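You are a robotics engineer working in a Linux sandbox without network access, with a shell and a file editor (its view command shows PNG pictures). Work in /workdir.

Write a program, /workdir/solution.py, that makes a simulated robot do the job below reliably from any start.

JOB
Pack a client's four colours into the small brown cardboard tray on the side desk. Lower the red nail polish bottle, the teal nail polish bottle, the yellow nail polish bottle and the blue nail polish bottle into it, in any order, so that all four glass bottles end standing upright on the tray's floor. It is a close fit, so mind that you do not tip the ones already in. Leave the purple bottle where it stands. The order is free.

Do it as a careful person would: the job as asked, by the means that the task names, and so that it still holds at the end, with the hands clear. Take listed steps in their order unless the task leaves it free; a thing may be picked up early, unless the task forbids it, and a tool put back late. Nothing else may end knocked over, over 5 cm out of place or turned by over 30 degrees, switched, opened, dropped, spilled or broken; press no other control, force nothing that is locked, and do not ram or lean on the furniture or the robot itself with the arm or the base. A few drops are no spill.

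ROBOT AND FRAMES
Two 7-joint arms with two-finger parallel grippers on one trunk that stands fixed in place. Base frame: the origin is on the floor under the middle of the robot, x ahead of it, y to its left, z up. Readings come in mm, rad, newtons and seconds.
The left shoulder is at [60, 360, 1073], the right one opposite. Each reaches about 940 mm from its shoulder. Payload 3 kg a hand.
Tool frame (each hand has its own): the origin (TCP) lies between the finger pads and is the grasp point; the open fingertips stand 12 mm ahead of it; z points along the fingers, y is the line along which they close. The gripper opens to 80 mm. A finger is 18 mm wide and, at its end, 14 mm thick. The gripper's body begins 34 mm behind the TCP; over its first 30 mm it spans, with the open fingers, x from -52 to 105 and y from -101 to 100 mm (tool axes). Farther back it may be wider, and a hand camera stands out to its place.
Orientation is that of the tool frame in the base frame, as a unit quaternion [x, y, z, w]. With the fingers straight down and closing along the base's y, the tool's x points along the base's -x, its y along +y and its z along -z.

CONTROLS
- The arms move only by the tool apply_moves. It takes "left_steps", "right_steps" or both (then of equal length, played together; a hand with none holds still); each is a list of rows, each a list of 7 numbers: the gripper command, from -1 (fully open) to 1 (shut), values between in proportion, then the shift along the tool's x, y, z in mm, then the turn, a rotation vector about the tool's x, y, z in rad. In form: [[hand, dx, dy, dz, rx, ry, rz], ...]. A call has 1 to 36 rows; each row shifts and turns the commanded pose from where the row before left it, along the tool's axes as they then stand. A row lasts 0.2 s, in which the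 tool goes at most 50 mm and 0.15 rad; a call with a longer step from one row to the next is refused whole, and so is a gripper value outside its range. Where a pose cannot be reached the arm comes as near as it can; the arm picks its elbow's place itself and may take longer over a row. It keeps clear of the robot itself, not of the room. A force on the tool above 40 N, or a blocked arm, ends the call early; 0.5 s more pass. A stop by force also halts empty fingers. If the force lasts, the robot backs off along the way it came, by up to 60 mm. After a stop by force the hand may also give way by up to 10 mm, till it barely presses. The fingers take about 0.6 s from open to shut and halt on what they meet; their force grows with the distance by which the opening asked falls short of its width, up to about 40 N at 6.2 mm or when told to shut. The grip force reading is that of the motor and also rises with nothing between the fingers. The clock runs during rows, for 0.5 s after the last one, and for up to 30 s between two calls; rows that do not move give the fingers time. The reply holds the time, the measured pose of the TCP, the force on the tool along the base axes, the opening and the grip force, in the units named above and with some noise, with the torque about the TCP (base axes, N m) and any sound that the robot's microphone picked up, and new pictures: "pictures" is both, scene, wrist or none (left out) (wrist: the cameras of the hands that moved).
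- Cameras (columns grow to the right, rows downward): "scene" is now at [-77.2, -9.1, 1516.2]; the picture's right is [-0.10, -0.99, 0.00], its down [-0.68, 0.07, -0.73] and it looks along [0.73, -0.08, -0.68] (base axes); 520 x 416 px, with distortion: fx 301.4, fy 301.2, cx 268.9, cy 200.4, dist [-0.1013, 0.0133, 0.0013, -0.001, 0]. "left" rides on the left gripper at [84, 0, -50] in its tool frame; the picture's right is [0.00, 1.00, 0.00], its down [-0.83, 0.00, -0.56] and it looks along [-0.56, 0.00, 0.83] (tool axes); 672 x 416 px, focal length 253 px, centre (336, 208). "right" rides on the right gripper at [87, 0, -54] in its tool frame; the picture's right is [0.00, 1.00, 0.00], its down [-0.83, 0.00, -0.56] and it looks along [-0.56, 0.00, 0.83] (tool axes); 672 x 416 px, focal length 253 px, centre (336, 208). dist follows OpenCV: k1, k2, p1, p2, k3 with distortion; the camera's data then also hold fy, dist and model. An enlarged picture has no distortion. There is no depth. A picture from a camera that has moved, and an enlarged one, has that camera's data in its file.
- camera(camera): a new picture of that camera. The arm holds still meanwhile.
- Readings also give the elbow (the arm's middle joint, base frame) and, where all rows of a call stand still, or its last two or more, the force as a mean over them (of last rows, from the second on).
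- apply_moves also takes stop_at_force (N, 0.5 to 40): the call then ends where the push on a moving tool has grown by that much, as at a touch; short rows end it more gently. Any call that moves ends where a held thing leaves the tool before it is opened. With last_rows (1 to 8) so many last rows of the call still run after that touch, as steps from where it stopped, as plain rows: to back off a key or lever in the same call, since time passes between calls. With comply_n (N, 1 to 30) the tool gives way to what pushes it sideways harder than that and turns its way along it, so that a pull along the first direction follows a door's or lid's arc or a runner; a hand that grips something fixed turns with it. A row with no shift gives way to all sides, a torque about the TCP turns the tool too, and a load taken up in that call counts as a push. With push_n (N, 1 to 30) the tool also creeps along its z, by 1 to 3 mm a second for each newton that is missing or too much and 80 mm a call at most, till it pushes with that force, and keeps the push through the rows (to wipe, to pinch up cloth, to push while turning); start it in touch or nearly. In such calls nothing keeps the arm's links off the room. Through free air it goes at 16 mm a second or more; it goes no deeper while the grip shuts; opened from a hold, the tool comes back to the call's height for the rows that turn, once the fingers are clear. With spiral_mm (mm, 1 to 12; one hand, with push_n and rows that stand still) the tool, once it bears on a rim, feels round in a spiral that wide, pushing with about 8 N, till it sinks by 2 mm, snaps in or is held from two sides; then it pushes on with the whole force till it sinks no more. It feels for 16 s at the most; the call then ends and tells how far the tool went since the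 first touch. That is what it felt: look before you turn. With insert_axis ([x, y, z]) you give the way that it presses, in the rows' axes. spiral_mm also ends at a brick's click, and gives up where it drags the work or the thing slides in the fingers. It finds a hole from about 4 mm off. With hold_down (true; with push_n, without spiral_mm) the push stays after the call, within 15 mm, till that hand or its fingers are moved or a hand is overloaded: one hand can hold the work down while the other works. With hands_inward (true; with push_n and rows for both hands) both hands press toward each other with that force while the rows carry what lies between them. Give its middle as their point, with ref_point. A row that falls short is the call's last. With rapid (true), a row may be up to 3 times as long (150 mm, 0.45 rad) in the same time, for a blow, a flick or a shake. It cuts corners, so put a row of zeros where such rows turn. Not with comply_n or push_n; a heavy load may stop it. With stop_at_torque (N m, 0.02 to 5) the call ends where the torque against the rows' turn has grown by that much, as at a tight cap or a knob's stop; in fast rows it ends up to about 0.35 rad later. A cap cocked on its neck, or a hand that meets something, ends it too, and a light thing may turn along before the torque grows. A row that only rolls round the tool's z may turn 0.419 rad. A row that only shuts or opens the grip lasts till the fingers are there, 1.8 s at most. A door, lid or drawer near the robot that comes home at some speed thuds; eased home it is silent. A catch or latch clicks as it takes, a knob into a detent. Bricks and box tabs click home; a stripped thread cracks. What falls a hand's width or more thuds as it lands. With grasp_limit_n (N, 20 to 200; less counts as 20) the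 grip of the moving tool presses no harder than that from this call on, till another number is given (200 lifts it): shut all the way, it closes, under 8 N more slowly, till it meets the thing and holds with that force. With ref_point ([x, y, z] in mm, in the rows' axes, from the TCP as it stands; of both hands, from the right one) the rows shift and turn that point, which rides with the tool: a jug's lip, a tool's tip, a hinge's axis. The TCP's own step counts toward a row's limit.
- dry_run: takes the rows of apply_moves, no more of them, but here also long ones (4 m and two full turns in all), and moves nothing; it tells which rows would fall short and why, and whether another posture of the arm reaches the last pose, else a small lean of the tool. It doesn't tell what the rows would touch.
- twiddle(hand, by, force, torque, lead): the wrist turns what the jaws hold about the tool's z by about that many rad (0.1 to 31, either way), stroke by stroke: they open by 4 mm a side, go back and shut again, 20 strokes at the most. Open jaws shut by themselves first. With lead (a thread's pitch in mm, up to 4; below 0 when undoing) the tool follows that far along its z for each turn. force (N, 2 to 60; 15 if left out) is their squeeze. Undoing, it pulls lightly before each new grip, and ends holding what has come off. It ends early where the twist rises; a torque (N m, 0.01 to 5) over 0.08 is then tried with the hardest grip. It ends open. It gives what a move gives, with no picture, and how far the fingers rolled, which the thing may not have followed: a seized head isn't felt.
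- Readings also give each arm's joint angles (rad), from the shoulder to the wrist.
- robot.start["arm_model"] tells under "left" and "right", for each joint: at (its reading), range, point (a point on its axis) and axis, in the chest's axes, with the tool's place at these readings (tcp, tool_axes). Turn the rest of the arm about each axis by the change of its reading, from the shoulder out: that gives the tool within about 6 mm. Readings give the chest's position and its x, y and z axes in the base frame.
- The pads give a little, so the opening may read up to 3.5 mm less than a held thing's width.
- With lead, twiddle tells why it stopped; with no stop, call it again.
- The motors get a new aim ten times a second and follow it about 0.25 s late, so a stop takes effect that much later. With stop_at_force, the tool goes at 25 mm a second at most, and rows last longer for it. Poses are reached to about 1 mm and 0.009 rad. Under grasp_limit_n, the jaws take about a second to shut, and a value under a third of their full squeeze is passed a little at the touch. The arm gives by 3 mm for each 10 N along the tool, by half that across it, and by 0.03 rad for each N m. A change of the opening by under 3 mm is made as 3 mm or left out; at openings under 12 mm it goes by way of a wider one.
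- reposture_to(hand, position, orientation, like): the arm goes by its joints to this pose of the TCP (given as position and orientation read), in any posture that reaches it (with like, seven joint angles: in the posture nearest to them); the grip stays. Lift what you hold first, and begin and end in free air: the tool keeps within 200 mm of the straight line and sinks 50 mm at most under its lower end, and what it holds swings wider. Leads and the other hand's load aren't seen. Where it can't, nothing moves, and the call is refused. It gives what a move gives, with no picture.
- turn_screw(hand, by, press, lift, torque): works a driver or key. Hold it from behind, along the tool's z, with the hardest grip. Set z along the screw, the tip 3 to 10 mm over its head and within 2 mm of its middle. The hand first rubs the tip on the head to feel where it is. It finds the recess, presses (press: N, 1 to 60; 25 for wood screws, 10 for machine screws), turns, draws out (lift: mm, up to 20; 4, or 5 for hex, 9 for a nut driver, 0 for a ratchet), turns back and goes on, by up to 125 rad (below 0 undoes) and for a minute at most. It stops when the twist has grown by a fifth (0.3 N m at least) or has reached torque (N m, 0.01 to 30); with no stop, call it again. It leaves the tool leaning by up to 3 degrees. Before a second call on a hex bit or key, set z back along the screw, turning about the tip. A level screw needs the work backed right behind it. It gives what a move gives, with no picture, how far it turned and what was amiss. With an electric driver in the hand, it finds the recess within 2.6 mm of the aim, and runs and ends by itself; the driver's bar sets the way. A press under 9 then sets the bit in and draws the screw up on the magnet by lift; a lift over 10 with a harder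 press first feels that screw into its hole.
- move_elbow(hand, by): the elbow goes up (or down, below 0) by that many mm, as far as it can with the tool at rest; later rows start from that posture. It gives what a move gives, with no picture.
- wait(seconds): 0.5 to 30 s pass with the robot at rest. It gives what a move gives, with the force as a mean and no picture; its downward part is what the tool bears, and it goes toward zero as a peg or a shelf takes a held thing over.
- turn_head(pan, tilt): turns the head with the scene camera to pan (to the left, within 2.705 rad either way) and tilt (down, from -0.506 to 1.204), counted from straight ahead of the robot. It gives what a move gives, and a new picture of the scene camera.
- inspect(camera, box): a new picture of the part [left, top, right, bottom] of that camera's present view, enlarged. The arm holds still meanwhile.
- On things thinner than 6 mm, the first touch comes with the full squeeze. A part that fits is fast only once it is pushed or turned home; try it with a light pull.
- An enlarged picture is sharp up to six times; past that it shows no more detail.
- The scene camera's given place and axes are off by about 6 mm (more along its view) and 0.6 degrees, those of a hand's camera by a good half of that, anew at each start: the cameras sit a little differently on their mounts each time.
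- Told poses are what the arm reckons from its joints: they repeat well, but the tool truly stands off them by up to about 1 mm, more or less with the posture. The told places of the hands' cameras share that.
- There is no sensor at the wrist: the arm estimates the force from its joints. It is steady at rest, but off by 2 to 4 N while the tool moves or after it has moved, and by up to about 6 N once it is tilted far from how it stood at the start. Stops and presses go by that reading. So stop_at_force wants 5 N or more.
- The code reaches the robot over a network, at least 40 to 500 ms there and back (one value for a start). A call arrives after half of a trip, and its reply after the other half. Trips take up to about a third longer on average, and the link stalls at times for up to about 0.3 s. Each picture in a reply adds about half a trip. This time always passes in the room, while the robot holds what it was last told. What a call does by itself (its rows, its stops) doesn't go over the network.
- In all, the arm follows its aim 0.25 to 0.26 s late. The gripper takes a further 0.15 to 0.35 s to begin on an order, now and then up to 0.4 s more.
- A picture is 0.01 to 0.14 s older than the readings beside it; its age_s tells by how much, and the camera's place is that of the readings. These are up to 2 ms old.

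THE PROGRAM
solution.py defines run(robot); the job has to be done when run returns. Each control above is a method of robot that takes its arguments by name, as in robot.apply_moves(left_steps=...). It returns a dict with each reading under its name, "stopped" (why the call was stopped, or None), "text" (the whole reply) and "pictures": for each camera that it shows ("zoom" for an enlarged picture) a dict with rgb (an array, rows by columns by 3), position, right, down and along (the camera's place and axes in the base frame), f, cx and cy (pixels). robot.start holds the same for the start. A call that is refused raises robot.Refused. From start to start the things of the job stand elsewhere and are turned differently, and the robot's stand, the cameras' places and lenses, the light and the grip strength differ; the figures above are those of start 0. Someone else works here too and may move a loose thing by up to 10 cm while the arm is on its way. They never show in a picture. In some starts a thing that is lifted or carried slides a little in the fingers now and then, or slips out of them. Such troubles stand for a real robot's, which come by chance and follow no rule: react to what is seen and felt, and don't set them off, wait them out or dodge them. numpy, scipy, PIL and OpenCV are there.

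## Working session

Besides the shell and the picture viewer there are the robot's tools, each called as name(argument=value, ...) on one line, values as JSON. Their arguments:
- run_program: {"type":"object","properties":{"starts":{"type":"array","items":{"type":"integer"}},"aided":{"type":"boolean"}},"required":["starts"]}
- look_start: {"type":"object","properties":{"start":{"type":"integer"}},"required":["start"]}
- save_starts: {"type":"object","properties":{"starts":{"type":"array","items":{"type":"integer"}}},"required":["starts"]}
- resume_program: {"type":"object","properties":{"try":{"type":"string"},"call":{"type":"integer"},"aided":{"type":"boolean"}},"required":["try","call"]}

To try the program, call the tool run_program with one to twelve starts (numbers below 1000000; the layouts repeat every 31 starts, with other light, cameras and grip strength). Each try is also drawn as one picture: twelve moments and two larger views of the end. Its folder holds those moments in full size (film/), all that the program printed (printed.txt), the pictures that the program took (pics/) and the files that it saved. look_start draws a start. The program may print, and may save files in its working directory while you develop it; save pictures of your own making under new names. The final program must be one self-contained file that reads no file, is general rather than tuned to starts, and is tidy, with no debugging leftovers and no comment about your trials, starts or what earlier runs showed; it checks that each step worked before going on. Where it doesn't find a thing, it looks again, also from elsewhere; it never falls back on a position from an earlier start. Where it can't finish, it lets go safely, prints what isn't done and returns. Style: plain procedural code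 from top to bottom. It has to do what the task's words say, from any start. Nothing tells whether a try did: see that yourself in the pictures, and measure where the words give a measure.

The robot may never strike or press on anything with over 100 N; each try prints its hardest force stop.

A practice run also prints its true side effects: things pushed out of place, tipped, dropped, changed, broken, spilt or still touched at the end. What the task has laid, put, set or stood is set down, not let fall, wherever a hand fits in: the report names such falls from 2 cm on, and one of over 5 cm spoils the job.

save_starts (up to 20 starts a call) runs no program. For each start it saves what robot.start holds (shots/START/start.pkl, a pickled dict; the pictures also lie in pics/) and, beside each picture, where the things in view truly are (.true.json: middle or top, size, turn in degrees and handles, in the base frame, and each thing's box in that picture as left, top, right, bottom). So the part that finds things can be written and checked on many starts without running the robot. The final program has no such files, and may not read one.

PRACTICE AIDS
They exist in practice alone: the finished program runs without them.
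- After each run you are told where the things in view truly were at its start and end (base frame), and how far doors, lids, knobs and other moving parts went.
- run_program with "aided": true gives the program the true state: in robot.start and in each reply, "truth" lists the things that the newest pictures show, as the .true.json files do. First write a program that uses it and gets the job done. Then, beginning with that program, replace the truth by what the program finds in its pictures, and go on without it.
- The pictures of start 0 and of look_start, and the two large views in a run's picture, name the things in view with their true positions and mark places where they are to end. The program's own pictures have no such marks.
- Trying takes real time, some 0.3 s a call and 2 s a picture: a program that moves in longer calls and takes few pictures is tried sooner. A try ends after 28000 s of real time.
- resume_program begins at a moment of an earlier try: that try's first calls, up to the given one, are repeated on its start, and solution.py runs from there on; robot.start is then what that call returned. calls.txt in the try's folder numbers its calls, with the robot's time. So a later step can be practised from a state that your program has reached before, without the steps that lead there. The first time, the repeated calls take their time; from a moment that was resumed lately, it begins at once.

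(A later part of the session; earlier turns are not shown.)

run_program(starts=[4], aided=true)

```text
start 4: the program ran to its end; ended at 154 s after 62 calls; force stops 0; side effects: none; picture: runs/009_start4/film.png
truly, at the start (base frame, mm): nail polish bottle middle [658.0, 64.0, 789.0], turned -45.0 degrees; trinket tray top [658.0, -106.0, 773.0], turned -47.0 degrees; nail polish bottle middle [552.0, 0.0, 789.0], turned -45.0 degrees; nail polish bottle middle [488.0, -106.0, 789.0], turned -45.0 degrees; nail polish bottle middle [559.0, -219.0, 789.0], turned -45.0 degrees; nail polish bottle cap middle [559.0, -219.0, 826.0], turned -45.0 degrees; nail polish bottle cap middle [721.0, -269.0, 826.0], turned -45.0 degrees; nail polish bottle cap middle [658.0, 64.0, 826.0], turned -45.0 degrees; nail polish bottle middle [721.0, -269.0, 789.0], turned -45.0 degrees; nail polish bottle cap middle [552.0, 0.0, 826.0], turned -45.0 degrees; nail polish bottle cap middle [488.0, -106.0, 826.0], turned -45.0 degrees; trinket tray middle [658.0, -106.0, 788.0], turned -45.0 degrees; nail art chest first left drawer middle [424.0, -667.0, 907.0], slid to 0.0 (shut 0.0, open 92.0); nail art chest second left drawer middle [424.0, -667.0, 858.0], slid to 0.0 (shut 0.0, open 92.0); nail art chest third left drawer middle [424.0, -667.0, 809.0], slid to 0.0 (shut 0.0, open 92.0); nail art chest fourth left drawer middle [424.0, -667.0, 760.0], slid to -0.0 (shut 0.0, open 92.0)
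truly, at the end (base frame, mm): nail polish bottle middle [695.0, -106.0, 792.0], turned -63.0 degrees; trinket tray top [664.0, -100.0, 773.0], turned -51.0 degrees; nail polish bottle middle [663.0, -132.0, 792.0], turned -50.0 degrees; nail polish bottle middle [630.0, -95.0, 792.0], turned -44.0 degrees; nail polish bottle middle [663.0, -68.0, 792.0], turned -53.0 degrees; nail art chest first left drawer middle [424.0, -667.0, 907.0], slid to 0.0 (shut 0.0, open 92.0); nail art chest second left drawer middle [424.0, -667.0, 858.0], slid to 0.0 (shut 0.0, open 92.0); nail art chest third left drawer middle [424.0, -667.0, 809.0], slid to 0.0 (shut 0.0, open 92.0); nail polish bottle cap middle [721.0, -269.0, 826.0], turned -45.0 degrees; nail art chest first centre drawer middle [355.0, -736.0, 907.0], slid to 0.0 (shut 0.0, open 92.0); nail polish bottle cap middle [663.0, -132.0, 829.0], turned -50.0 degrees; nail polish bottle cap middle [630.0, -95.0, 829.0], turned -44.0 degrees; nail art chest fourth left drawer middle [424.0, -667.0, 760.0], slid to -0.0 (shut 0.0, open 92.0); nail polish bottle middle [721.0, -269.0, 789.0], turned -45.0 degrees; nail art chest second centre drawer middle [355.0, -736.0, 858.0], slid to 0.0 (shut 0.0, open 92.0); nail art chest middle [361.0, -742.0, 840.0], turned -135.0 degrees
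truly, parts that move: nail art chest first left drawer slides from 0 (shut) to 92 (open) mm: 0 at the start, 0 to 0 on the way, 0 at the end; nail art chest second left drawer slides from 0 (shut) to 92 (open) mm: 0 at the start, 0 to 0 on the way, 0 at the end; nail art chest third left drawer slides from 0 (shut) to 92 (open) mm: 0 at the start, 0 to 0 on the way, 0 at the end; nail art chest fourth left drawer slides from 0 (shut) to 92 (open) mm: -0 at the start, -0 to -0 on the way, -0 at the end; nail art chest first centre drawer slides from 0 (shut) to 92 (open) mm: 0 at the start, 0 to 0 on the way, 0 at the end; nail art chest second centre drawer slides from 0 (shut) to 92 (open) mm: 0 at the start, 0 to 0 on the way, 0 at the end
Not seen standing in the tray: blue
```

```bash
cd /workdir; cut -c1-200 runs/009_start4/dbg.txt
```

```text
  #1 t=7.3 left rows 30 p [400.4, 360.1, 1012.3] gap 60.0 F [-0.7, -1.3, 1.2]  
  #2 t=13.3 right rows 27 p [399.3, -359.9, 1012.8] gap 60.0 F [1.5, -2.0, 0.8]  
  #3 turn_head
  #4 inspect
  #5 turn_head
  #6 inspect
observe 1 focus None doubtful  1.0s
      red [663.8  69.8 789. ] tilt 0 head 0 | err [5.8 5.8 0. ] tilt 0 yaw -45.0
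      teal [556.8   5.6 789. ] tilt 0 head 132 | err [4.8 5.6 0. ] tilt 0 yaw -45.0
      yellow [ 491.8 -101.7  789. ] tilt 0 head 52 | err [3.8 4.3 0. ] tilt 0 yaw -45.0
      blue [ 563.9 -216.5  789. ] tilt 0 head 0 | err [4.9 2.5 0. ] tilt 0 yaw -45.0
      purple [ 728.6 -266.8  789. ] tilt 0 head 0 | err [7.6 2.2 0. ] tilt 0 yaw -45.0
  #7 t=22.1 left rows 16 p [684.6, -75.9, 929.3] gap 69.9 F [-1.7, 0.0, 0.0]  PIC
  #8 t=23.9 left rows 3 p [641.7, -127.7, 930.0] gap 69.9 F [-0.8, -0.5, -0.5]  PIC
observe 2 focus None doubtful  2.3s
      teal [552.6  -1.5 789. ] tilt 0 head 136 | err [ 0.6 -1.5  0. ] tilt 0 yaw -45.0
      blue [ 560.3 -219.6  789. ] tilt 0 head 0 | err [ 1.3 -0.6  0. ] tilt 0 yaw -45.0
SURVEY True [ 658.1 -106.4  770. ] ['red', 'teal', 'yellow', 'blue', 'purple']
PLAN ('teal', 'left', 1, '[ 662.  -139.3  792. ] tilt 0 head -45', [(3, 7), (5, 7)]) 0.7s
  #9 dry every row is in reach
  #10 t=29.8 left rows 6 p [553.4, -1.2, 901.3] gap 34.0 F [-1.2, -0.3, -1.6]  PIC
tray True [ 658.1 -106.4  770. ] -45.0
observe 1 focus teal doubtful  0.2s
      teal [ 5.514e+02 -1.000e-01  7.890e+02] tilt 0 head 134 | err [-0.6 -0.1  0. ] tilt 0 yaw -45.0
  #11 t=31.5 left rows 2 p [551.9, -0.3, 873.5] gap 34.0 F [-0.3, 1.1, -1.3]  
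  #12 t=34.3 left rows 11 p [551.0, -0.1, 827.0] gap 34.0 F [-0.2, 0.7, -1.7]  PIC
  #13 t=36.0 left rows 1 p [551.0, 0.1, 828.4] gap 16.0 F [-0.4, 1.0, -1.4]  
   height 47.0
  #14 t=37.5 left rows 4 p [551.2, -0.1, 875.0] gap 16.0 F [-0.9, 0.9, -0.3]  PIC
in hand teal [552.7  -1.2 836.2] tilt 1 head 133 | err [ 0.7 -1.2  0.2] tilt 0 yaw -45.0 grip at 57.8
tray True [ 658.1 -106.4  770. ] -45.0
   height 47.0
  #15 t=40.1 left rows 9 p [661.0, -137.8, 875.1] gap 16.0 F [-2.1, 1.1, -1.7]  PIC
in hand teal [ 663.2 -139.1  836.7] tilt 1 head 132 | err [ 2.2 -2.1  0.7] tilt 1 yaw -46.0 grip at 57.5
tray True [ 658.  -106.6  770. ] -45.0
   height 47.0
  #16 t=42.9 left rows 10 p [658.9, -137.3, 833.9] gap 16.0 F [-0.7, 2.1, 0.1]  
  #17 t=44.7 left rows 5 p [658.9, -138.2, 831.1] gap 16.0 F [-0.3, 1.1, 1.1] stopped in row 5 (left hand): the force on the tool changed by as much as was asked; the commanded pose now li 
touch 0.7
  #18 t=46.3 left rows 3 p [658.9, -138.2, 831.0] gap 25.8 F [-0.4, 1.1, 0.0]  
  #19 t=47.9 left rows 5 p [659.5, -137.4, 901.1] gap 25.8 F [-1.3, -0.5, -1.3]  PIC
observe 1 focus None doubtful  0.2s
PLAN ('red', 'right', 0, '[ 690.8 -110.5  792. ] tilt 0 head -45', [(-5, 7), (-3, 7)]) 0.4s
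  #20 t=53.5 left rows 16 p [401.6, 360.0, 1013.1] gap 59.9 F [-1.2, 0.5, -1.3]  
  #21 dry every row is in reach
  #22 t=57.3 right rows 16 p [656.6, 65.3, 900.3] gap 34.0 F [1.2, 0.0, 0.5]  PIC
tray True [ 658.  -106.6  770. ] -45.0
observe 1 focus red doubtful  0.2s
      red [658.   64.1 789. ] tilt 0 head 0 | err [-0.   0.1  0. ] tilt 0 yaw -45.0
  #23 t=59.0 right rows 2 p [658.6, 64.8, 873.8] gap 34.0 F [2.9, -0.1, 0.2]  
  #24 t=61.8 right rows 11 p [658.1, 63.7, 828.3] gap 34.0 F [1.8, -1.3, -0.2]  PIC
  #25 t=63.5 right rows 1 p [658.2, 63.9, 827.3] gap 16.1 F [0.7, -1.6, -0.3]  
   height 47.0
  #26 t=64.9 right rows 4 p [657.3, 63.6, 874.6] gap 16.1 F [1.1, 0.1, -1.0]  PIC
in hand red [657.6  63.9 836.5] tilt 0 head -0 | err [ 0.6 -0.1 -0.5] tilt 0 yaw -45.0 grip at 57.1
tray True [ 658.  -105.5  770. ] -45.0
   height 47.0
  #27 t=69.2 right rows 17 p [689.2, -109.8, 874.1] gap 16.1 F [1.8, -2.5, -0.4]  PIC
in hand red [ 690.1 -109.5  835.4] tilt 2 head -15 | err [ 1.1  0.5 -0.6] tilt 1 yaw -60.0 grip at 57.7
tray True [ 658.5 -105.7  770. ] -45.0
   height 47.0
  #28 t=71.8 right rows 9 p [691.1, -109.7, 834.4] gap 16.1 F [2.2, -0.8, 1.2]  
  #29 t=73.4 right rows 5 p [690.8, -109.9, 829.9] gap 16.1 F [-0.3, -0.6, 6.3]  
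  #30 t=74.4 right rows 2 p [690.1, -109.8, 830.1] gap 16.1 F [2.2, 0.3, 1.9]  
touch -0.6
  #31 t=76.0 right rows 3 p [689.8, -109.7, 828.9] gap 26.2 F [0.7, -0.8, 0.7]  
  #32 t=77.5 right rows 5 p [690.4, -110.1, 901.3] gap 26.2 F [1.8, -1.2, 0.8]  PIC
observe 1 focus None doubtful  0.2s
PLAN ('blue', 'right', 2, '[654.6 -72.8 792. ] tilt 0 head -45', [(6, 7), (21, 7)]) 0.3s
  #33 dry every row is in reach
  #34 t=80.3 right rows 6 p [559.9, -220.5, 900.9] gap 34.2 F [1.2, -2.0, 0.4]  PIC
tray True [ 658.5 -105.7  770. ] -45.0
observe 1 focus blue doubtful  0.1s
      blue [ 559.3 -218.8  789. ] tilt 0 head 0 | err [0.3 0.2 0. ] tilt 0 yaw -45.0
  #35 t=81.9 right rows 2 p [559.4, -219.4, 873.3] gap 34.2 F [1.7, -0.4, 0.2]  
  #36 t=84.7 right rows 11 p [559.8, -218.3, 827.4] gap 34.2 F [4.3, -1.0, 0.4]  PIC
  #37 t=86.4 right rows 1 p [559.3, -218.6, 828.5] gap 16.1 F [1.7, -0.8, -0.6]  
   height 47.0
  #38 t=87.8 right rows 4 p [559.3, -218.3, 875.0] gap 16.1 F [1.5, -1.7, -0.7]  PIC
in hand blue [ 565.  -217.3  847.6] tilt 3 head -0 | err [ 7.   1.7 11.6] tilt 1 yaw -45.0 grip at 46.6
tray True [ 658.5 -105.7  770. ] -45.0
   height 47.0
  #39 t=92.0 right rows 16 p [649.2, -73.3, 864.4] gap 16.1 F [2.9, -0.7, 0.8]  PIC
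in hand blue [648.7 -73.2 825.7] tilt 4 head -4 | err [2.7 0.8 0.7] tilt 2 yaw -49.0 grip at 57.7
tray True [ 663.  -101.8  770. ] -49.0
   height 47.0
  #40 t=93.2 right rows 2 p [660.5, -68.6, 874.9] gap 16.1 F [0.6, -0.4, 0.7]  PIC
in hand blue [659.6 -68.7 835.8] tilt 2 head -9 | err [ 0.6  0.3 -0.2] tilt 1 yaw -54.0 grip at 58.1
tray True [ 663.4 -100.7  770. ] -49.0
   height 47.0
  #41 t=95.8 right rows 9 p [664.2, -67.3, 835.3] gap 16.1 F [0.4, 0.3, 0.1]  
  #42 t=97.7 right rows 5 p [663.4, -67.2, 831.4] gap 16.1 F [1.3, -1.8, 0.2] stopped in row 5 (right hand): the force on the tool changed by as much as was asked; the commanded pose now l 
touch 0.3
  #43 t=99.3 right rows 3 p [663.4, -67.2, 831.3] gap 26.2 F [1.1, -1.6, -0.3]  
  #44 t=100.8 right rows 5 p [663.7, -67.8, 900.4] gap 26.2 F [0.1, -0.8, 0.6]  PIC
observe 1 focus None doubtful {'teal'} 0.5s
      yellow [ 497.2 -103.3  789. ] tilt 0 head 63 | err [9.2 2.7 0. ] tilt 0 yaw -45.0
  #45 t=103.3 right rows 5 p [649.6, -106.5, 920.7] gap 70.5 F [1.2, -1.9, -0.7]  PIC
  #46 t=105.1 right rows 3 p [673.2, -172.9, 920.0] gap 70.5 F [1.6, -2.0, -0.6]  PIC
tray True [663.3 -99.8 770. ] -49.0
tray True [ 663.8 -100.1  770. ] -49.5
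observe 2 focus None doubtful  5.0s
      red [ 698.  -100.6  787. ] tilt 90 head -106 | err [ 3.   5.4 -5. ] tilt 0 yaw -63.0
      teal [ 662.7 -131.8  792. ] tilt 0 head 129 | err [-0.3  0.2  0. ] tilt 0 yaw -50.0
      yellow [ 492.7 -104.4  789. ] tilt 0 head 40 | err [4.7 1.6 0. ] tilt 0 yaw -45.0
      blue [661.9 -66.8 792. ] tilt 0 head 0 | err [-1.1  1.2  0. ] tilt 0 yaw -53.0
      purple [ 721.  -267.9  789. ] tilt 0 head 0 | err [0.  1.1 0. ] tilt 0 yaw -45.0
PLAN ('yellow', 'right', 3, '[631.4 -93.6 792. ] tilt 0 head -50', [(30, 7), (24, 7)]) 2.1s
  #47 dry every row is in reach
  #48 t=114.9 right rows 7 p [492.5, -104.1, 900.4] gap 34.4 F [2.3, -0.4, 0.4]  PIC
tray True [ 663.8 -100.1  770. ] -49.5
observe 1 focus yellow doubtful  0.1s
      yellow [ 489.3 -105.9  789. ] tilt 0 head 39 | err [1.3 0.1 0. ] tilt 0 yaw -45.0
  #49 t=116.4 right rows 2 p [489.7, -106.7, 872.7] gap 34.4 F [1.9, -2.3, 2.4]  
  #50 t=119.0 right rows 10 p [489.8, -105.0, 827.8] gap 34.4 F [0.2, 0.2, 0.3]  PIC
  #51 t=120.8 right rows 1 p [489.6, -105.6, 829.4] gap 16.0 F [1.6, 2.1, 2.8]  
   height 47.0
  #52 t=122.2 right rows 4 p [489.5, -105.8, 876.1] gap 16.0 F [0.5, 0.1, -0.2]  PIC
in hand yellow [ 489.6 -105.8  835.8] tilt 0 head 41 | err [ 1.6  0.2 -0.2] tilt 0 yaw -45.0 grip at 59.3
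tray True [ 663.8 -100.1  770. ] -49.5
   height 47.0
  #53 t=124.7 right rows 8 p [631.1, -93.8, 876.3] gap 16.0 F [1.0, -2.4, 0.0]  PIC
in hand yellow [631.4 -93.8 836.2] tilt 0 head 40 | err [2.4 0.2 0.2] tilt 0 yaw -45.0 grip at 59.1
tray True [ 664.3 -100.6  770. ] -48.5
   height 47.0
  #54 t=127.4 right rows 10 p [632.2, -94.8, 837.0] gap 16.0 F [2.8, -1.2, 0.2]  
  #55 t=129.2 right rows 5 p [632.1, -94.2, 832.5] gap 16.0 F [2.7, -0.5, 0.0] stopped in row 5 (right hand): the force on the tool changed by as much as was asked; the commanded pose now l 
touch 0.4
  #56 t=130.8 right rows 3 p [632.1, -95.2, 832.3] gap 25.8 F [1.8, 0.0, -0.8]  
  #57 t=132.4 right rows 5 p [631.2, -95.1, 900.9] gap 25.8 F [1.7, 0.7, 0.6]  PIC
observe 1 focus None doubtful {'red'} 0.5s
  #58 t=134.9 right rows 5 p [691.6, -49.0, 920.1] gap 70.3 F [2.8, -1.6, -0.5]  PIC
  #59 t=136.7 right rows 3 p [714.8, -115.5, 919.6] gap 70.3 F [1.1, -0.8, -0.7]  PIC
tray True [ 664.3 -100.6  770. ] -48.5
tray True [ 664.3 -100.6  770. ] -48.5
observe 2 focus None doubtful  4.5s
      red [ 694.3 -106.1  792. ] tilt 0 head 0 | err [-0.7 -0.1  0. ] tilt 0 yaw -63.0
      teal [ 663.3 -131.1  792. ] tilt 0 head 124 | err [0.3 0.9 0. ] tilt 0 yaw -50.0
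      yellow [630.7 -93.5 792. ] tilt 0 head 124 | err [0.7 1.5 0. ] tilt 0 yaw -44.0
      blue [661.9 -66.9 792. ] tilt 0 head 0 | err [-1.1  1.1  0. ] tilt 0 yaw -53.0
      purple [ 720.9 -267.   789. ] tilt 0 head 0 | err [-0.1  2.   0. ] tilt 0 yaw -45.0
PLAN None 0.0s
  #60 t=143.2 right rows 4 p [652.6, -67.3, 919.8] gap 70.3 F [2.3, -1.0, -2.6]  PIC
  #61 t=145.0 right rows 3 p [675.4, -133.6, 920.1] gap 70.3 F [3.1, -0.7, -0.6]  PIC
tray True [664.2 -99.7 770. ] -49.5
tray True [ 664.2 -100.1  770. ] -48.5
observe 2 focus None doubtful  4.0s
      red [ 694.  -109.4  792. ] tilt 0 head 0 | err [-1.  -3.4  0. ] tilt 0 yaw -63.0
      teal [ 663.2 -131.9  792. ] tilt 0 head 128 | err [0.2 0.1 0. ] tilt 0 yaw -50.0
      yellow [629.9 -94.6 792. ] tilt 0 head 138 | err [-0.1  0.4  0. ] tilt 0 yaw -44.0
      blue [657.2 -65.2 787. ] tilt 90 head -26 | err [-5.8  2.8 -5. ] tilt 0 yaw -53.0
      purple [ 720.9 -267.5  789. ] tilt 0 head 0 | err [-0.1  1.5  0. ] tilt 0 yaw -45.0
PLAN None 1.8s
  #62 t=154.1 right rows 11 p [400.5, -360.7, 1012.7] gap 60.2 F [1.8, 0.6, -0.3]  
```

```bash
cd /workdir && ls && sed -n 1,330p src/main.py
```

```text
ba.py
calib0.py
col.py
data.py
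dump.py
ev1.py
ev2.py
geo.py
geo2.py
geo3.py
geo4.py
gl.py
mem.py
mont.py
ov.py
pics
runs
sh.py
sheet.py
shots
solution.py
src
start0
t.py
v
views.py
vis.py
"""Pack the red, teal, yellow and blue nail polish bottles upright into the cardboard tray.

Lengths are in mm, angles in rad. A pose is a pair (p, R) in the base frame. A bottle's p is the
middle of its foot and its z axis points to the cap. The dict w holds the robot and what it knows.
"""
import functools
import itertools

import cv2
import numpy as np
from scipy.ndimage import map_coordinates
from scipy.optimize import least_squares
from scipy.spatial.transform import Rotation

WANTED = ("red", "teal", "yellow", "blue")
COLOURS = WANTED + ("purple",)
SQUARE = ("teal", "yellow")             # square bottles with gold caps; the rest are round with black caps
SIDE = {"left": 1.0, "right": -1.0}
UP = np.array([0.0, 0.0, 1.0])

DESK = 770.0                            # height of the desk top
RIM, FLOOR = 36.0, 3.0                  # the tray's rim and floor above the desk
OPENING = np.array([54.0, 45.0])        # half the length and width inside the rim
SLOTS = np.array([[26.0 * a, 20.5 * b, FLOOR] for a in (1, -1) for b in (1, -1)])
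GRIP_HEIGHT = 58.0                      # where the cap is gripped, above the bottle's foot
PICK_GAP, RELEASE_GAP = 34.0, 26.0
TRAVEL = DESK + 118.0                   # an empty hand travels with all its parts above this

CIRCLE = np.array([[np.cos(a), np.sin(a), 0.0] for a in np.arange(16) * np.pi / 8])
CORNERS = np.array([[1.0, 1, 0], [-1, 1, 0], [-1, -1, 0], [1, -1, 0]])
TILTS = np.radians(np.arange(-119, 120, 7))
YAWS = np.radians(np.arange(0, 360, 10))


# ---------------------------------------------------------------- geometry

def turned(vector):
    return Rotation.from_rotvec(vector).as_matrix()


def turn_between(R0, R1):
    return Rotation.from_matrix(R1 @ R0.T).as_rotvec()


def length(v):
    return np.linalg.norm(v, axis=-1)


def placed(points, pose):
    return pose[0] + points @ pose[1].T


def tool_axes(yaw, tilt):
    """Fingers down with the camera towards yaw, then tilted so that the camera rises."""
    c, s = np.cos(tilt), np.sin(tilt)
    return turned(UP * yaw) @ np.array([[c, 0, s], [0, -1, 0], [s, 0, -c]])


def bottle_axes(heading, tilt):
    return turned(UP * heading) @ turned([0, tilt, 0])


def upright(pose):
    return pose[1][2, 2] > 0.99


def grip_point(pose):
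    return pose[0] + GRIP_HEIGHT * pose[1][:, 2]


def in_tray(w, p):
    return bool((abs((p - w["tray"][0]) @ w["tray"][1])[:2] < OPENING).all())


def ground(w, p):
    return DESK + FLOOR * in_tray(w, p)


def standing(w, p, yaw):
    return np.array([p[0], p[1], ground(w, p)]), bottle_axes(yaw, 0)


def lying(w, middle, heading):
    R = bottle_axes(heading, np.pi / 2)
    return np.array([middle[0], middle[1], ground(w, middle) + 14]) - 19 * R[:, 2], R


def stack(section, levels):
    return np.vstack([section * radius + UP * height for radius, height in levels])


def shapes(colour):
    """Convex outlines of the body, of its shoulder (which always shows the colour) and of the cap."""
    if colour in SQUARE:
        return (stack(CORNERS * [13, 10.6, 0], [(1, 1), (1, 36.5)]),
                stack(CORNERS * [11.5, 9.1, 0], [(1, 24), (1, 35.5)]), stack(CIRCLE, [(7.7, 40), (7.9, 72.6)]))
    return (stack(CIRCLE, [(14.7, 1), (14.7, 29), (8.7, 36)]),
            stack(CIRCLE, [(13.7, 24), (13.7, 29), (8.7, 35)]), stack(CIRCLE, [(7.5, 40), (7.8, 73.6)]))


SHAPES = {colour: shapes(colour) for colour in COLOURS}
GRIPS = np.array([[tool_axes(yaw, tilt) for yaw in YAWS] for tilt in TILTS])
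BOTTLE_SKIN = stack(CIRCLE[::2], [(17, 0), (17, 19), (17, 38), (8.5, 50), (8.5, 62), (8.5, 74)])


def apart(a, b):
    """How far the foot or the cap of a bottle differs between two poses."""
    return max(length(a[0] - b[0]), length(grip_point(a) - grip_point(b)))


# ---------------------------------------------------------------- pictures

def ramp(x, zero, one):
    return np.clip((x - zero) / (one - zero), 0, 1)


def colour_maps(rgb):
    """How much each pixel looks like each polish and cap, judged against the wood's tint and brightness."""
    log = np.log(cv2.GaussianBlur(rgb.astype(np.float32), (0, 0), 0.7) + 8)
    tint = np.dstack([log[..., 0] - log[..., 1], log[..., 2] - log[..., 1], log.mean(2)])
    wood = tint[(abs(tint[..., 0] - 0.3) < 0.2) & (abs(tint[..., 1] + 0.46) < 0.24)]
    if len(wood):
        tint -= np.median(wood[wood[:, 2] >= np.percentile(wood[:, 2], 40)], 0)
    r, b, light = np.moveaxis(tint, 2, 0)
    return dict(light=np.ascontiguousarray(light),
                red=ramp(r, 0.3, 0.7) * ramp(b, 0.75, 0.55),
                teal=ramp(r, -0.28, -0.55) * ramp(b, 0.72, 0.52),
                yellow=ramp(b, -0.12, -0.42) * ramp(r + b / 4, -0.02, -0.16),
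                blue=ramp(b, 0.5, 0.78) * ramp(r, 0, -0.2),
                purple=ramp(b, 0.55, 0.8) * ramp(r, -0.02, 0.15),
                gold=ramp(b, -0.2, -0.55) * ramp(r + b / 4, -0.32, -0.16) * ramp(r, 0.85, 0.65),
                black=ramp(light, -0.8, -1.3) * ramp(abs(r), 0.65, 0.4) * ramp(abs(b - 0.18), 0.62, 0.4))


def camera_of(picture):
    return dict(eye=np.array(picture["position"]), axes=np.array([picture[k] for k in ("right", "down", "along")]),
                f=picture["f"], centre=np.array([picture["cx"], picture["cy"]]) - 0.5)


def project(view, points):
    q = (points - view["eye"]) @ view["axes"].T
    return q[..., :2] / np.maximum(q[..., 2:], 5.0) * view["f"] + view["centre"]


def at_height(view, px, z):
    ray = np.append((px - view["centre"]) / view["f"], 1) @ view["axes"]
    return view["eye"] + ray * (z - view["eye"][2]) / min(ray[2], -1e-3)


def sample(image, px):
    return map_coordinates(image, [px[..., 1], px[..., 0]], order=1, mode="nearest")


def paint(mask, view, points, value):
    corners = np.clip(project(view, points), -4000, 4000).round().astype(np.int32)
    cv2.fillConvexPoly(mask, cv2.convexHull(corners), value)


def remounted(camera, error):
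    return dict(camera, eye=camera["eye"] + error[:3], axes=camera["axes"] @ turned(error[3:]))


def pad_edges(gap):
    """Points on the outline of the two dark finger pads (tool frame), with the outline's way and its outside."""
    edges = [((9.1, 9.3, 7.8), (9.1, 9.45, -4.7), (0, 1, 0)), ((6, 8, -5.75), (-7.5, 7.95, -5.75), (0, 1, 0)),
             ((9.1, 2, 9.6), (9.1, 6.5, 9.6), (0, 0, 1)), ((-7.65, 2, -5.7), (-7.65, 6, -5.7), (-1, 0, 0))]
    pad = np.array([(p + [0, gap / 2, 0], np.subtract(b, a) / 20, out) for a, b, out in edges for p in np.linspace(a, b, 6)])
    return np.concatenate([pad, pad * [1, -1, 1]]).transpose(1, 0, 2)


def mount_error(camera, rgb, gap):
    """How a hand camera sits off its told place, from the pads in its picture; None if they show badly."""
    grey = cv2.GaussianBlur(rgb.astype(np.float32).mean(2), (0, 0), 0.7)
    points, along, outward = pad_edges(gap)
    px = project(camera, points)
    normal = (project(camera, points + along) - px)[:, ::-1] * [1, -1]
    normal *= (np.sign(((project(camera, points + outward) - px) * normal).sum(1)) / length(normal))[:, None]
    shifts = np.mgrid[-14:14.1:0.8, -14:14.1:0.8, -15:15.1:1.5].reshape(3, -1).T @ camera["axes"]
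    px = project(camera, points - shifts[:, None])
    inside, outside = sample(grey, px - 2.5 * normal), sample(grey, px + 2.5 * normal)
    error = np.append(shifts[(np.minimum(outside - inside, 60) - inside / 2).mean(1).argmax()], [0, 0, 0])
    spread = np.repeat([3.0, 0.005], 3)
    for reach in (5, 4, 3):
        s = np.arange(-reach, reach + 0.1, 0.25)
        px = project(remounted(camera, error), points)
        line = px[:, None] + s[:, None] * normal[:, None]
        rise = sample(grey, line + normal[:, None]) - sample(grey, line - normal[:, None])
        weight = np.maximum(rise - 0.6 * rise.max(1)[:, None], 0) * (abs(s - s[rise.argmax(1)][:, None]) < 2.5) + 1e-9
        px += normal * (weight @ s / weight.sum(1))[:, None]
        sharp = rise.max(1) > 15
        fit = least_squares(lambda x: np.append(2 * sharp * ((project(remounted(camera, x), points) - px) * normal).sum(1),
                                                x / spread), error, loss="soft_l1", x_scale=spread)
        error = fit.x
    return error if (sharp & (abs(fit.fun[:len(px)]) < 1.2)).mean() > 0.75 else None


def hand_view(w, hand):
    """The newest picture of a hand camera, calibrated, with the fingers masked."""
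    picture, gap, (p, R) = w["reply"]["pictures"][hand], finger_gap(w, hand), tool_pose(w, hand)
    told = camera_of(picture)
    mount, errors = w["mounts"].setdefault(hand, (dict(told, eye=(told["eye"] - p) @ R, axes=told["axes"] @ R), []))
    error = mount_error(mount, picture["rgb"], gap) if gap > 24 else None
    if error is not None:
        errors.append(error)
    camera = remounted(mount, np.median(errors or [np.zeros(6)], 0))
    fingers = np.zeros(picture["rgb"].shape[:2], np.uint8)
    for sections in ([(11, 8, 7, 12), (11, 10, 9, -9)], [(12, 8, 12, -7), (14, 14, 20, -36)]):
        hull = np.vstack([CORNERS * [dx, dy, 0] + [0, gap / 2 + y, z] for dx, dy, y, z in sections])
        paint(fingers, camera, hull, 1)
        paint(fingers, camera, hull * [1, -1, 1], 1)
    return dict(camera, eye=p + R @ camera["eye"], axes=camera["axes"] @ R.T, maps=colour_maps(picture["rgb"]), fingers=fingers)


def scene_view(w, aim):
    """Turn the head to a point and take an enlarged picture of the desk around it."""
    way = aim - w["robot"].start["pictures"]["scene"]["position"]
    w["reply"] = w["robot"].turn_head(pan=float(np.arctan2(way[1], way[0])), tilt=float(np.arctan2(-way[2], length(way[:2]))))
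    wide = camera_of(w["reply"]["pictures"]["scene"])
    middle, half = project(wide, aim), np.array([380, 304]) * wide["f"] / length(way)
    picture = w["robot"].inspect(camera="scene", box=[int(v) for v in (*(middle - half), *(middle + half))])["pictures"]["zoom"]
    return dict(camera_of(picture), maps=colour_maps(picture["rgb"]), fingers=np.zeros(picture["rgb"].shape[:2], np.uint8))


def hidden(w, view, colour=None, pose=None):
    """The pixels taken by the fingers and by known bottles, as far as they do not lie behind the given one."""
    bottles = {c: b for c, b in w["bottles"].items() if c != colour} | ({colour: pose} if pose else {})
    mask = np.zeros_like(view["fingers"])
    for c in sorted(bottles, key=lambda c: -length(grip_point(bottles[c]) - view["eye"])):
        for shape in SHAPES[c][::2]:
            paint(mask, view, placed(shape + 2.5 * np.sign(shape - shape.mean(0)), bottles[c]), int(c != colour))
    return (mask | view["fingers"]) > 0


# ---------------------------------------------------------------- finding the tray

def rim_match(view, mask, centre, yaws, reach, cell):
    """Best place for the rim, which is lighter than the inside: pose, and each side's contrast and visible share."""
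    n, border = int((reach + 60) / cell), int(60 / cell)
    half, step = np.round(OPENING / cell).astype(int), max(1, round(1.5 / cell))
    lens = np.column_stack([np.eye(3, 2) * view["f"], np.append(view["centre"], 1)]) @ view["axes"]
    found = []
    for yaw in yaws:
        grid = turned(UP * yaw) * cell
        grid[:, 2] = centre + RIM * UP - n * (grid[:, 0] + grid[:, 1])
        warp = lens @ (grid - np.outer(view["eye"], UP))
        light, clear = (cv2.warpPerspective(image.astype(np.float32), warp, (2 * n + 1, 2 * n + 1),
                                            flags=cv2.INTER_LINEAR | cv2.WARP_INVERSE_MAP) for image in (view["maps"]["light"], ~mask))
        sides = []
        for axis, box in ((1, (1, 2 * half[1] - 1)), (0, (2 * half[0] - 1, 1))):
            shows = np.roll(clear, step, axis) * np.roll(clear, -step, axis)
            rise = np.tanh((np.roll(light, -step, axis) - np.roll(light, step, axis)) / 0.25) * shows
            sides += [[np.roll(cv2.blur(image, box), -sign * half[1 - axis], axis) for image in (sign * rise, shows)] for sign in (1, -1)]
        sides = np.array(sides)[..., border:-border, border:-border]
        total = np.sqrt(np.maximum(sides[:, 0], 0) + 0.04).sum(0)
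        row, col = np.unravel_index(total.argmax(), total.shape)
        pose = (grid @ [col + border, row + border, 1] - RIM * UP, turned(UP * yaw))
        found.append((total[row, col], pose, *sides[..., row, col].T))
    return max(found, key=lambda item: item[0])[1:]


def match_near(view, mask, pose):
    yaw = np.arctan2(pose[1][1, 0], pose[1][0, 0])
    return rim_match(view, mask, pose[0], yaw + np.radians(np.arange(-4, 4.1, 0.5)), 6, 0.5)


def find_tray(w, view, centre, reach):
    """The tray's pose, if all four sides of its rim show within reach of a point."""
    mask = hidden(w, view)
    pose, contrast, shows = match_near(view, mask, rim_match(view, mask, centre, np.radians(np.arange(-90, 90, 4)), reach, 1.5)[0])
    return pose if contrast.min() > 0.33 and contrast.mean() > 0.52 and (contrast / (shows + 1e-6)).min() > 0.42 else None


def check_tray(w, view):
    """Refine the tray's pose where it shows. False if the picture says that it is no longer there."""
    pose, contrast, shows = match_near(view, hidden(w, view), w["tray"])
    if shows.mean() < 0.35:
        return True
    if contrast.sum() < 0.5 * shows.sum() or (contrast < 0.3 * shows - 0.1).any():
        return False
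    if shows.mean() > 0.55 and shows.reshape(2, 2).max(1).min() > 0.6:
        w["tray"] = ((pose[0] + w["tray"][0]) / 2, pose[1]) if length(pose[0] - w["tray"][0]) < 3 else pose
    return True


# ---------------------------------------------------------------- finding the bottles

def depth_inside(view, points, px):
    """How far each pixel lies inside the convex outline of the points."""
    corners = project(view, points)
    hull = corners[cv2.convexHull(corners.astype(np.float32), returnPoints=False)[:, 0]]
    normal = (np.roll(hull, -1, 0) - hull)[:, ::-1] * [-1, 1]
    normal /= length(normal)[:, None] + 1e-9
    return (normal @ px.T - (hull * normal).sum(1)[:, None]).min(0)


def patch(w, view, colour, pose, margin, blur):
    """The usable pixels on and around a bottle, with how much they look like its polish and its cap."""
    points = placed(np.vstack(SHAPES[colour][1:]), pose)
    scale = view["f"] / length(points.mean(0) - view["eye"])
    mask, outside = hidden(w, view, colour, pose), np.ones_like(view["fingers"])
    paint(outside, view, placed(np.vstack(SHAPES[colour]), pose), 0)
    step, soft = max(1, round(scale * blur ** 0.5)), max(0.9, 0.8 * scale * blur)
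    near = (cv2.distanceTransform(outside, cv2.DIST_L2, 3) < margin * scale) & ~mask
    rows, cols = np.array(np.nonzero(near[::step, ::step])) * step
    maps = [view["maps"][name] for name in (colour, "gold" if colour in SQUARE else "black")]
    polish, lid = [(cv2.GaussianBlur(m, (0, 0), 0.7 * soft) if blur > 1 else m)[rows, cols] for m in maps]
    shows = map_coordinates(1.0 - mask, project(view, points).T[::-1], order=0).mean()
    return dict(view=view, px=np.column_stack([cols, rows]), polish=polish, lid=lid, soft=soft, step=step, scale=scale, shows=shows)


def outlines(part, colour, pose):
    """How much each pixel of a patch belongs to the bottle, to its shoulder and to its cap."""
    body, shoulder, cap = (0.5 + 0.5 * np.tanh(depth_inside(part["view"], placed(shape, pose), part["px"]) / part["soft"])
                           for shape in SHAPES[colour])
    whole = np.maximum(body, cap)
    if (part["view"]["eye"] - pose[0]) @ pose[1][:, 2] < 38:
        cap = cap * (1 - body)
    return whole, shoulder * (1 - cap), cap


def misfit(part, colour, pose):
    (whole, shoulder, cap), polish, lid = outlines(part, colour, pose), part["polish"], part["lid"]
    return np.append(shoulder * (polish - 1) + (1 - whole) * polish, cap * (lid - 1) + (1 - cap) * lid * (1 - polish))


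def judge(w, views, colour, pose):
    """How much of the pictures a pose explains, how much of the bottle shows, and whether the two agree."""
    gain, sums, shows = 0.0, np.zeros((3, 2)), []
    for view in views:
        part = patch(w, view, colour, pose, 8, 1)
```

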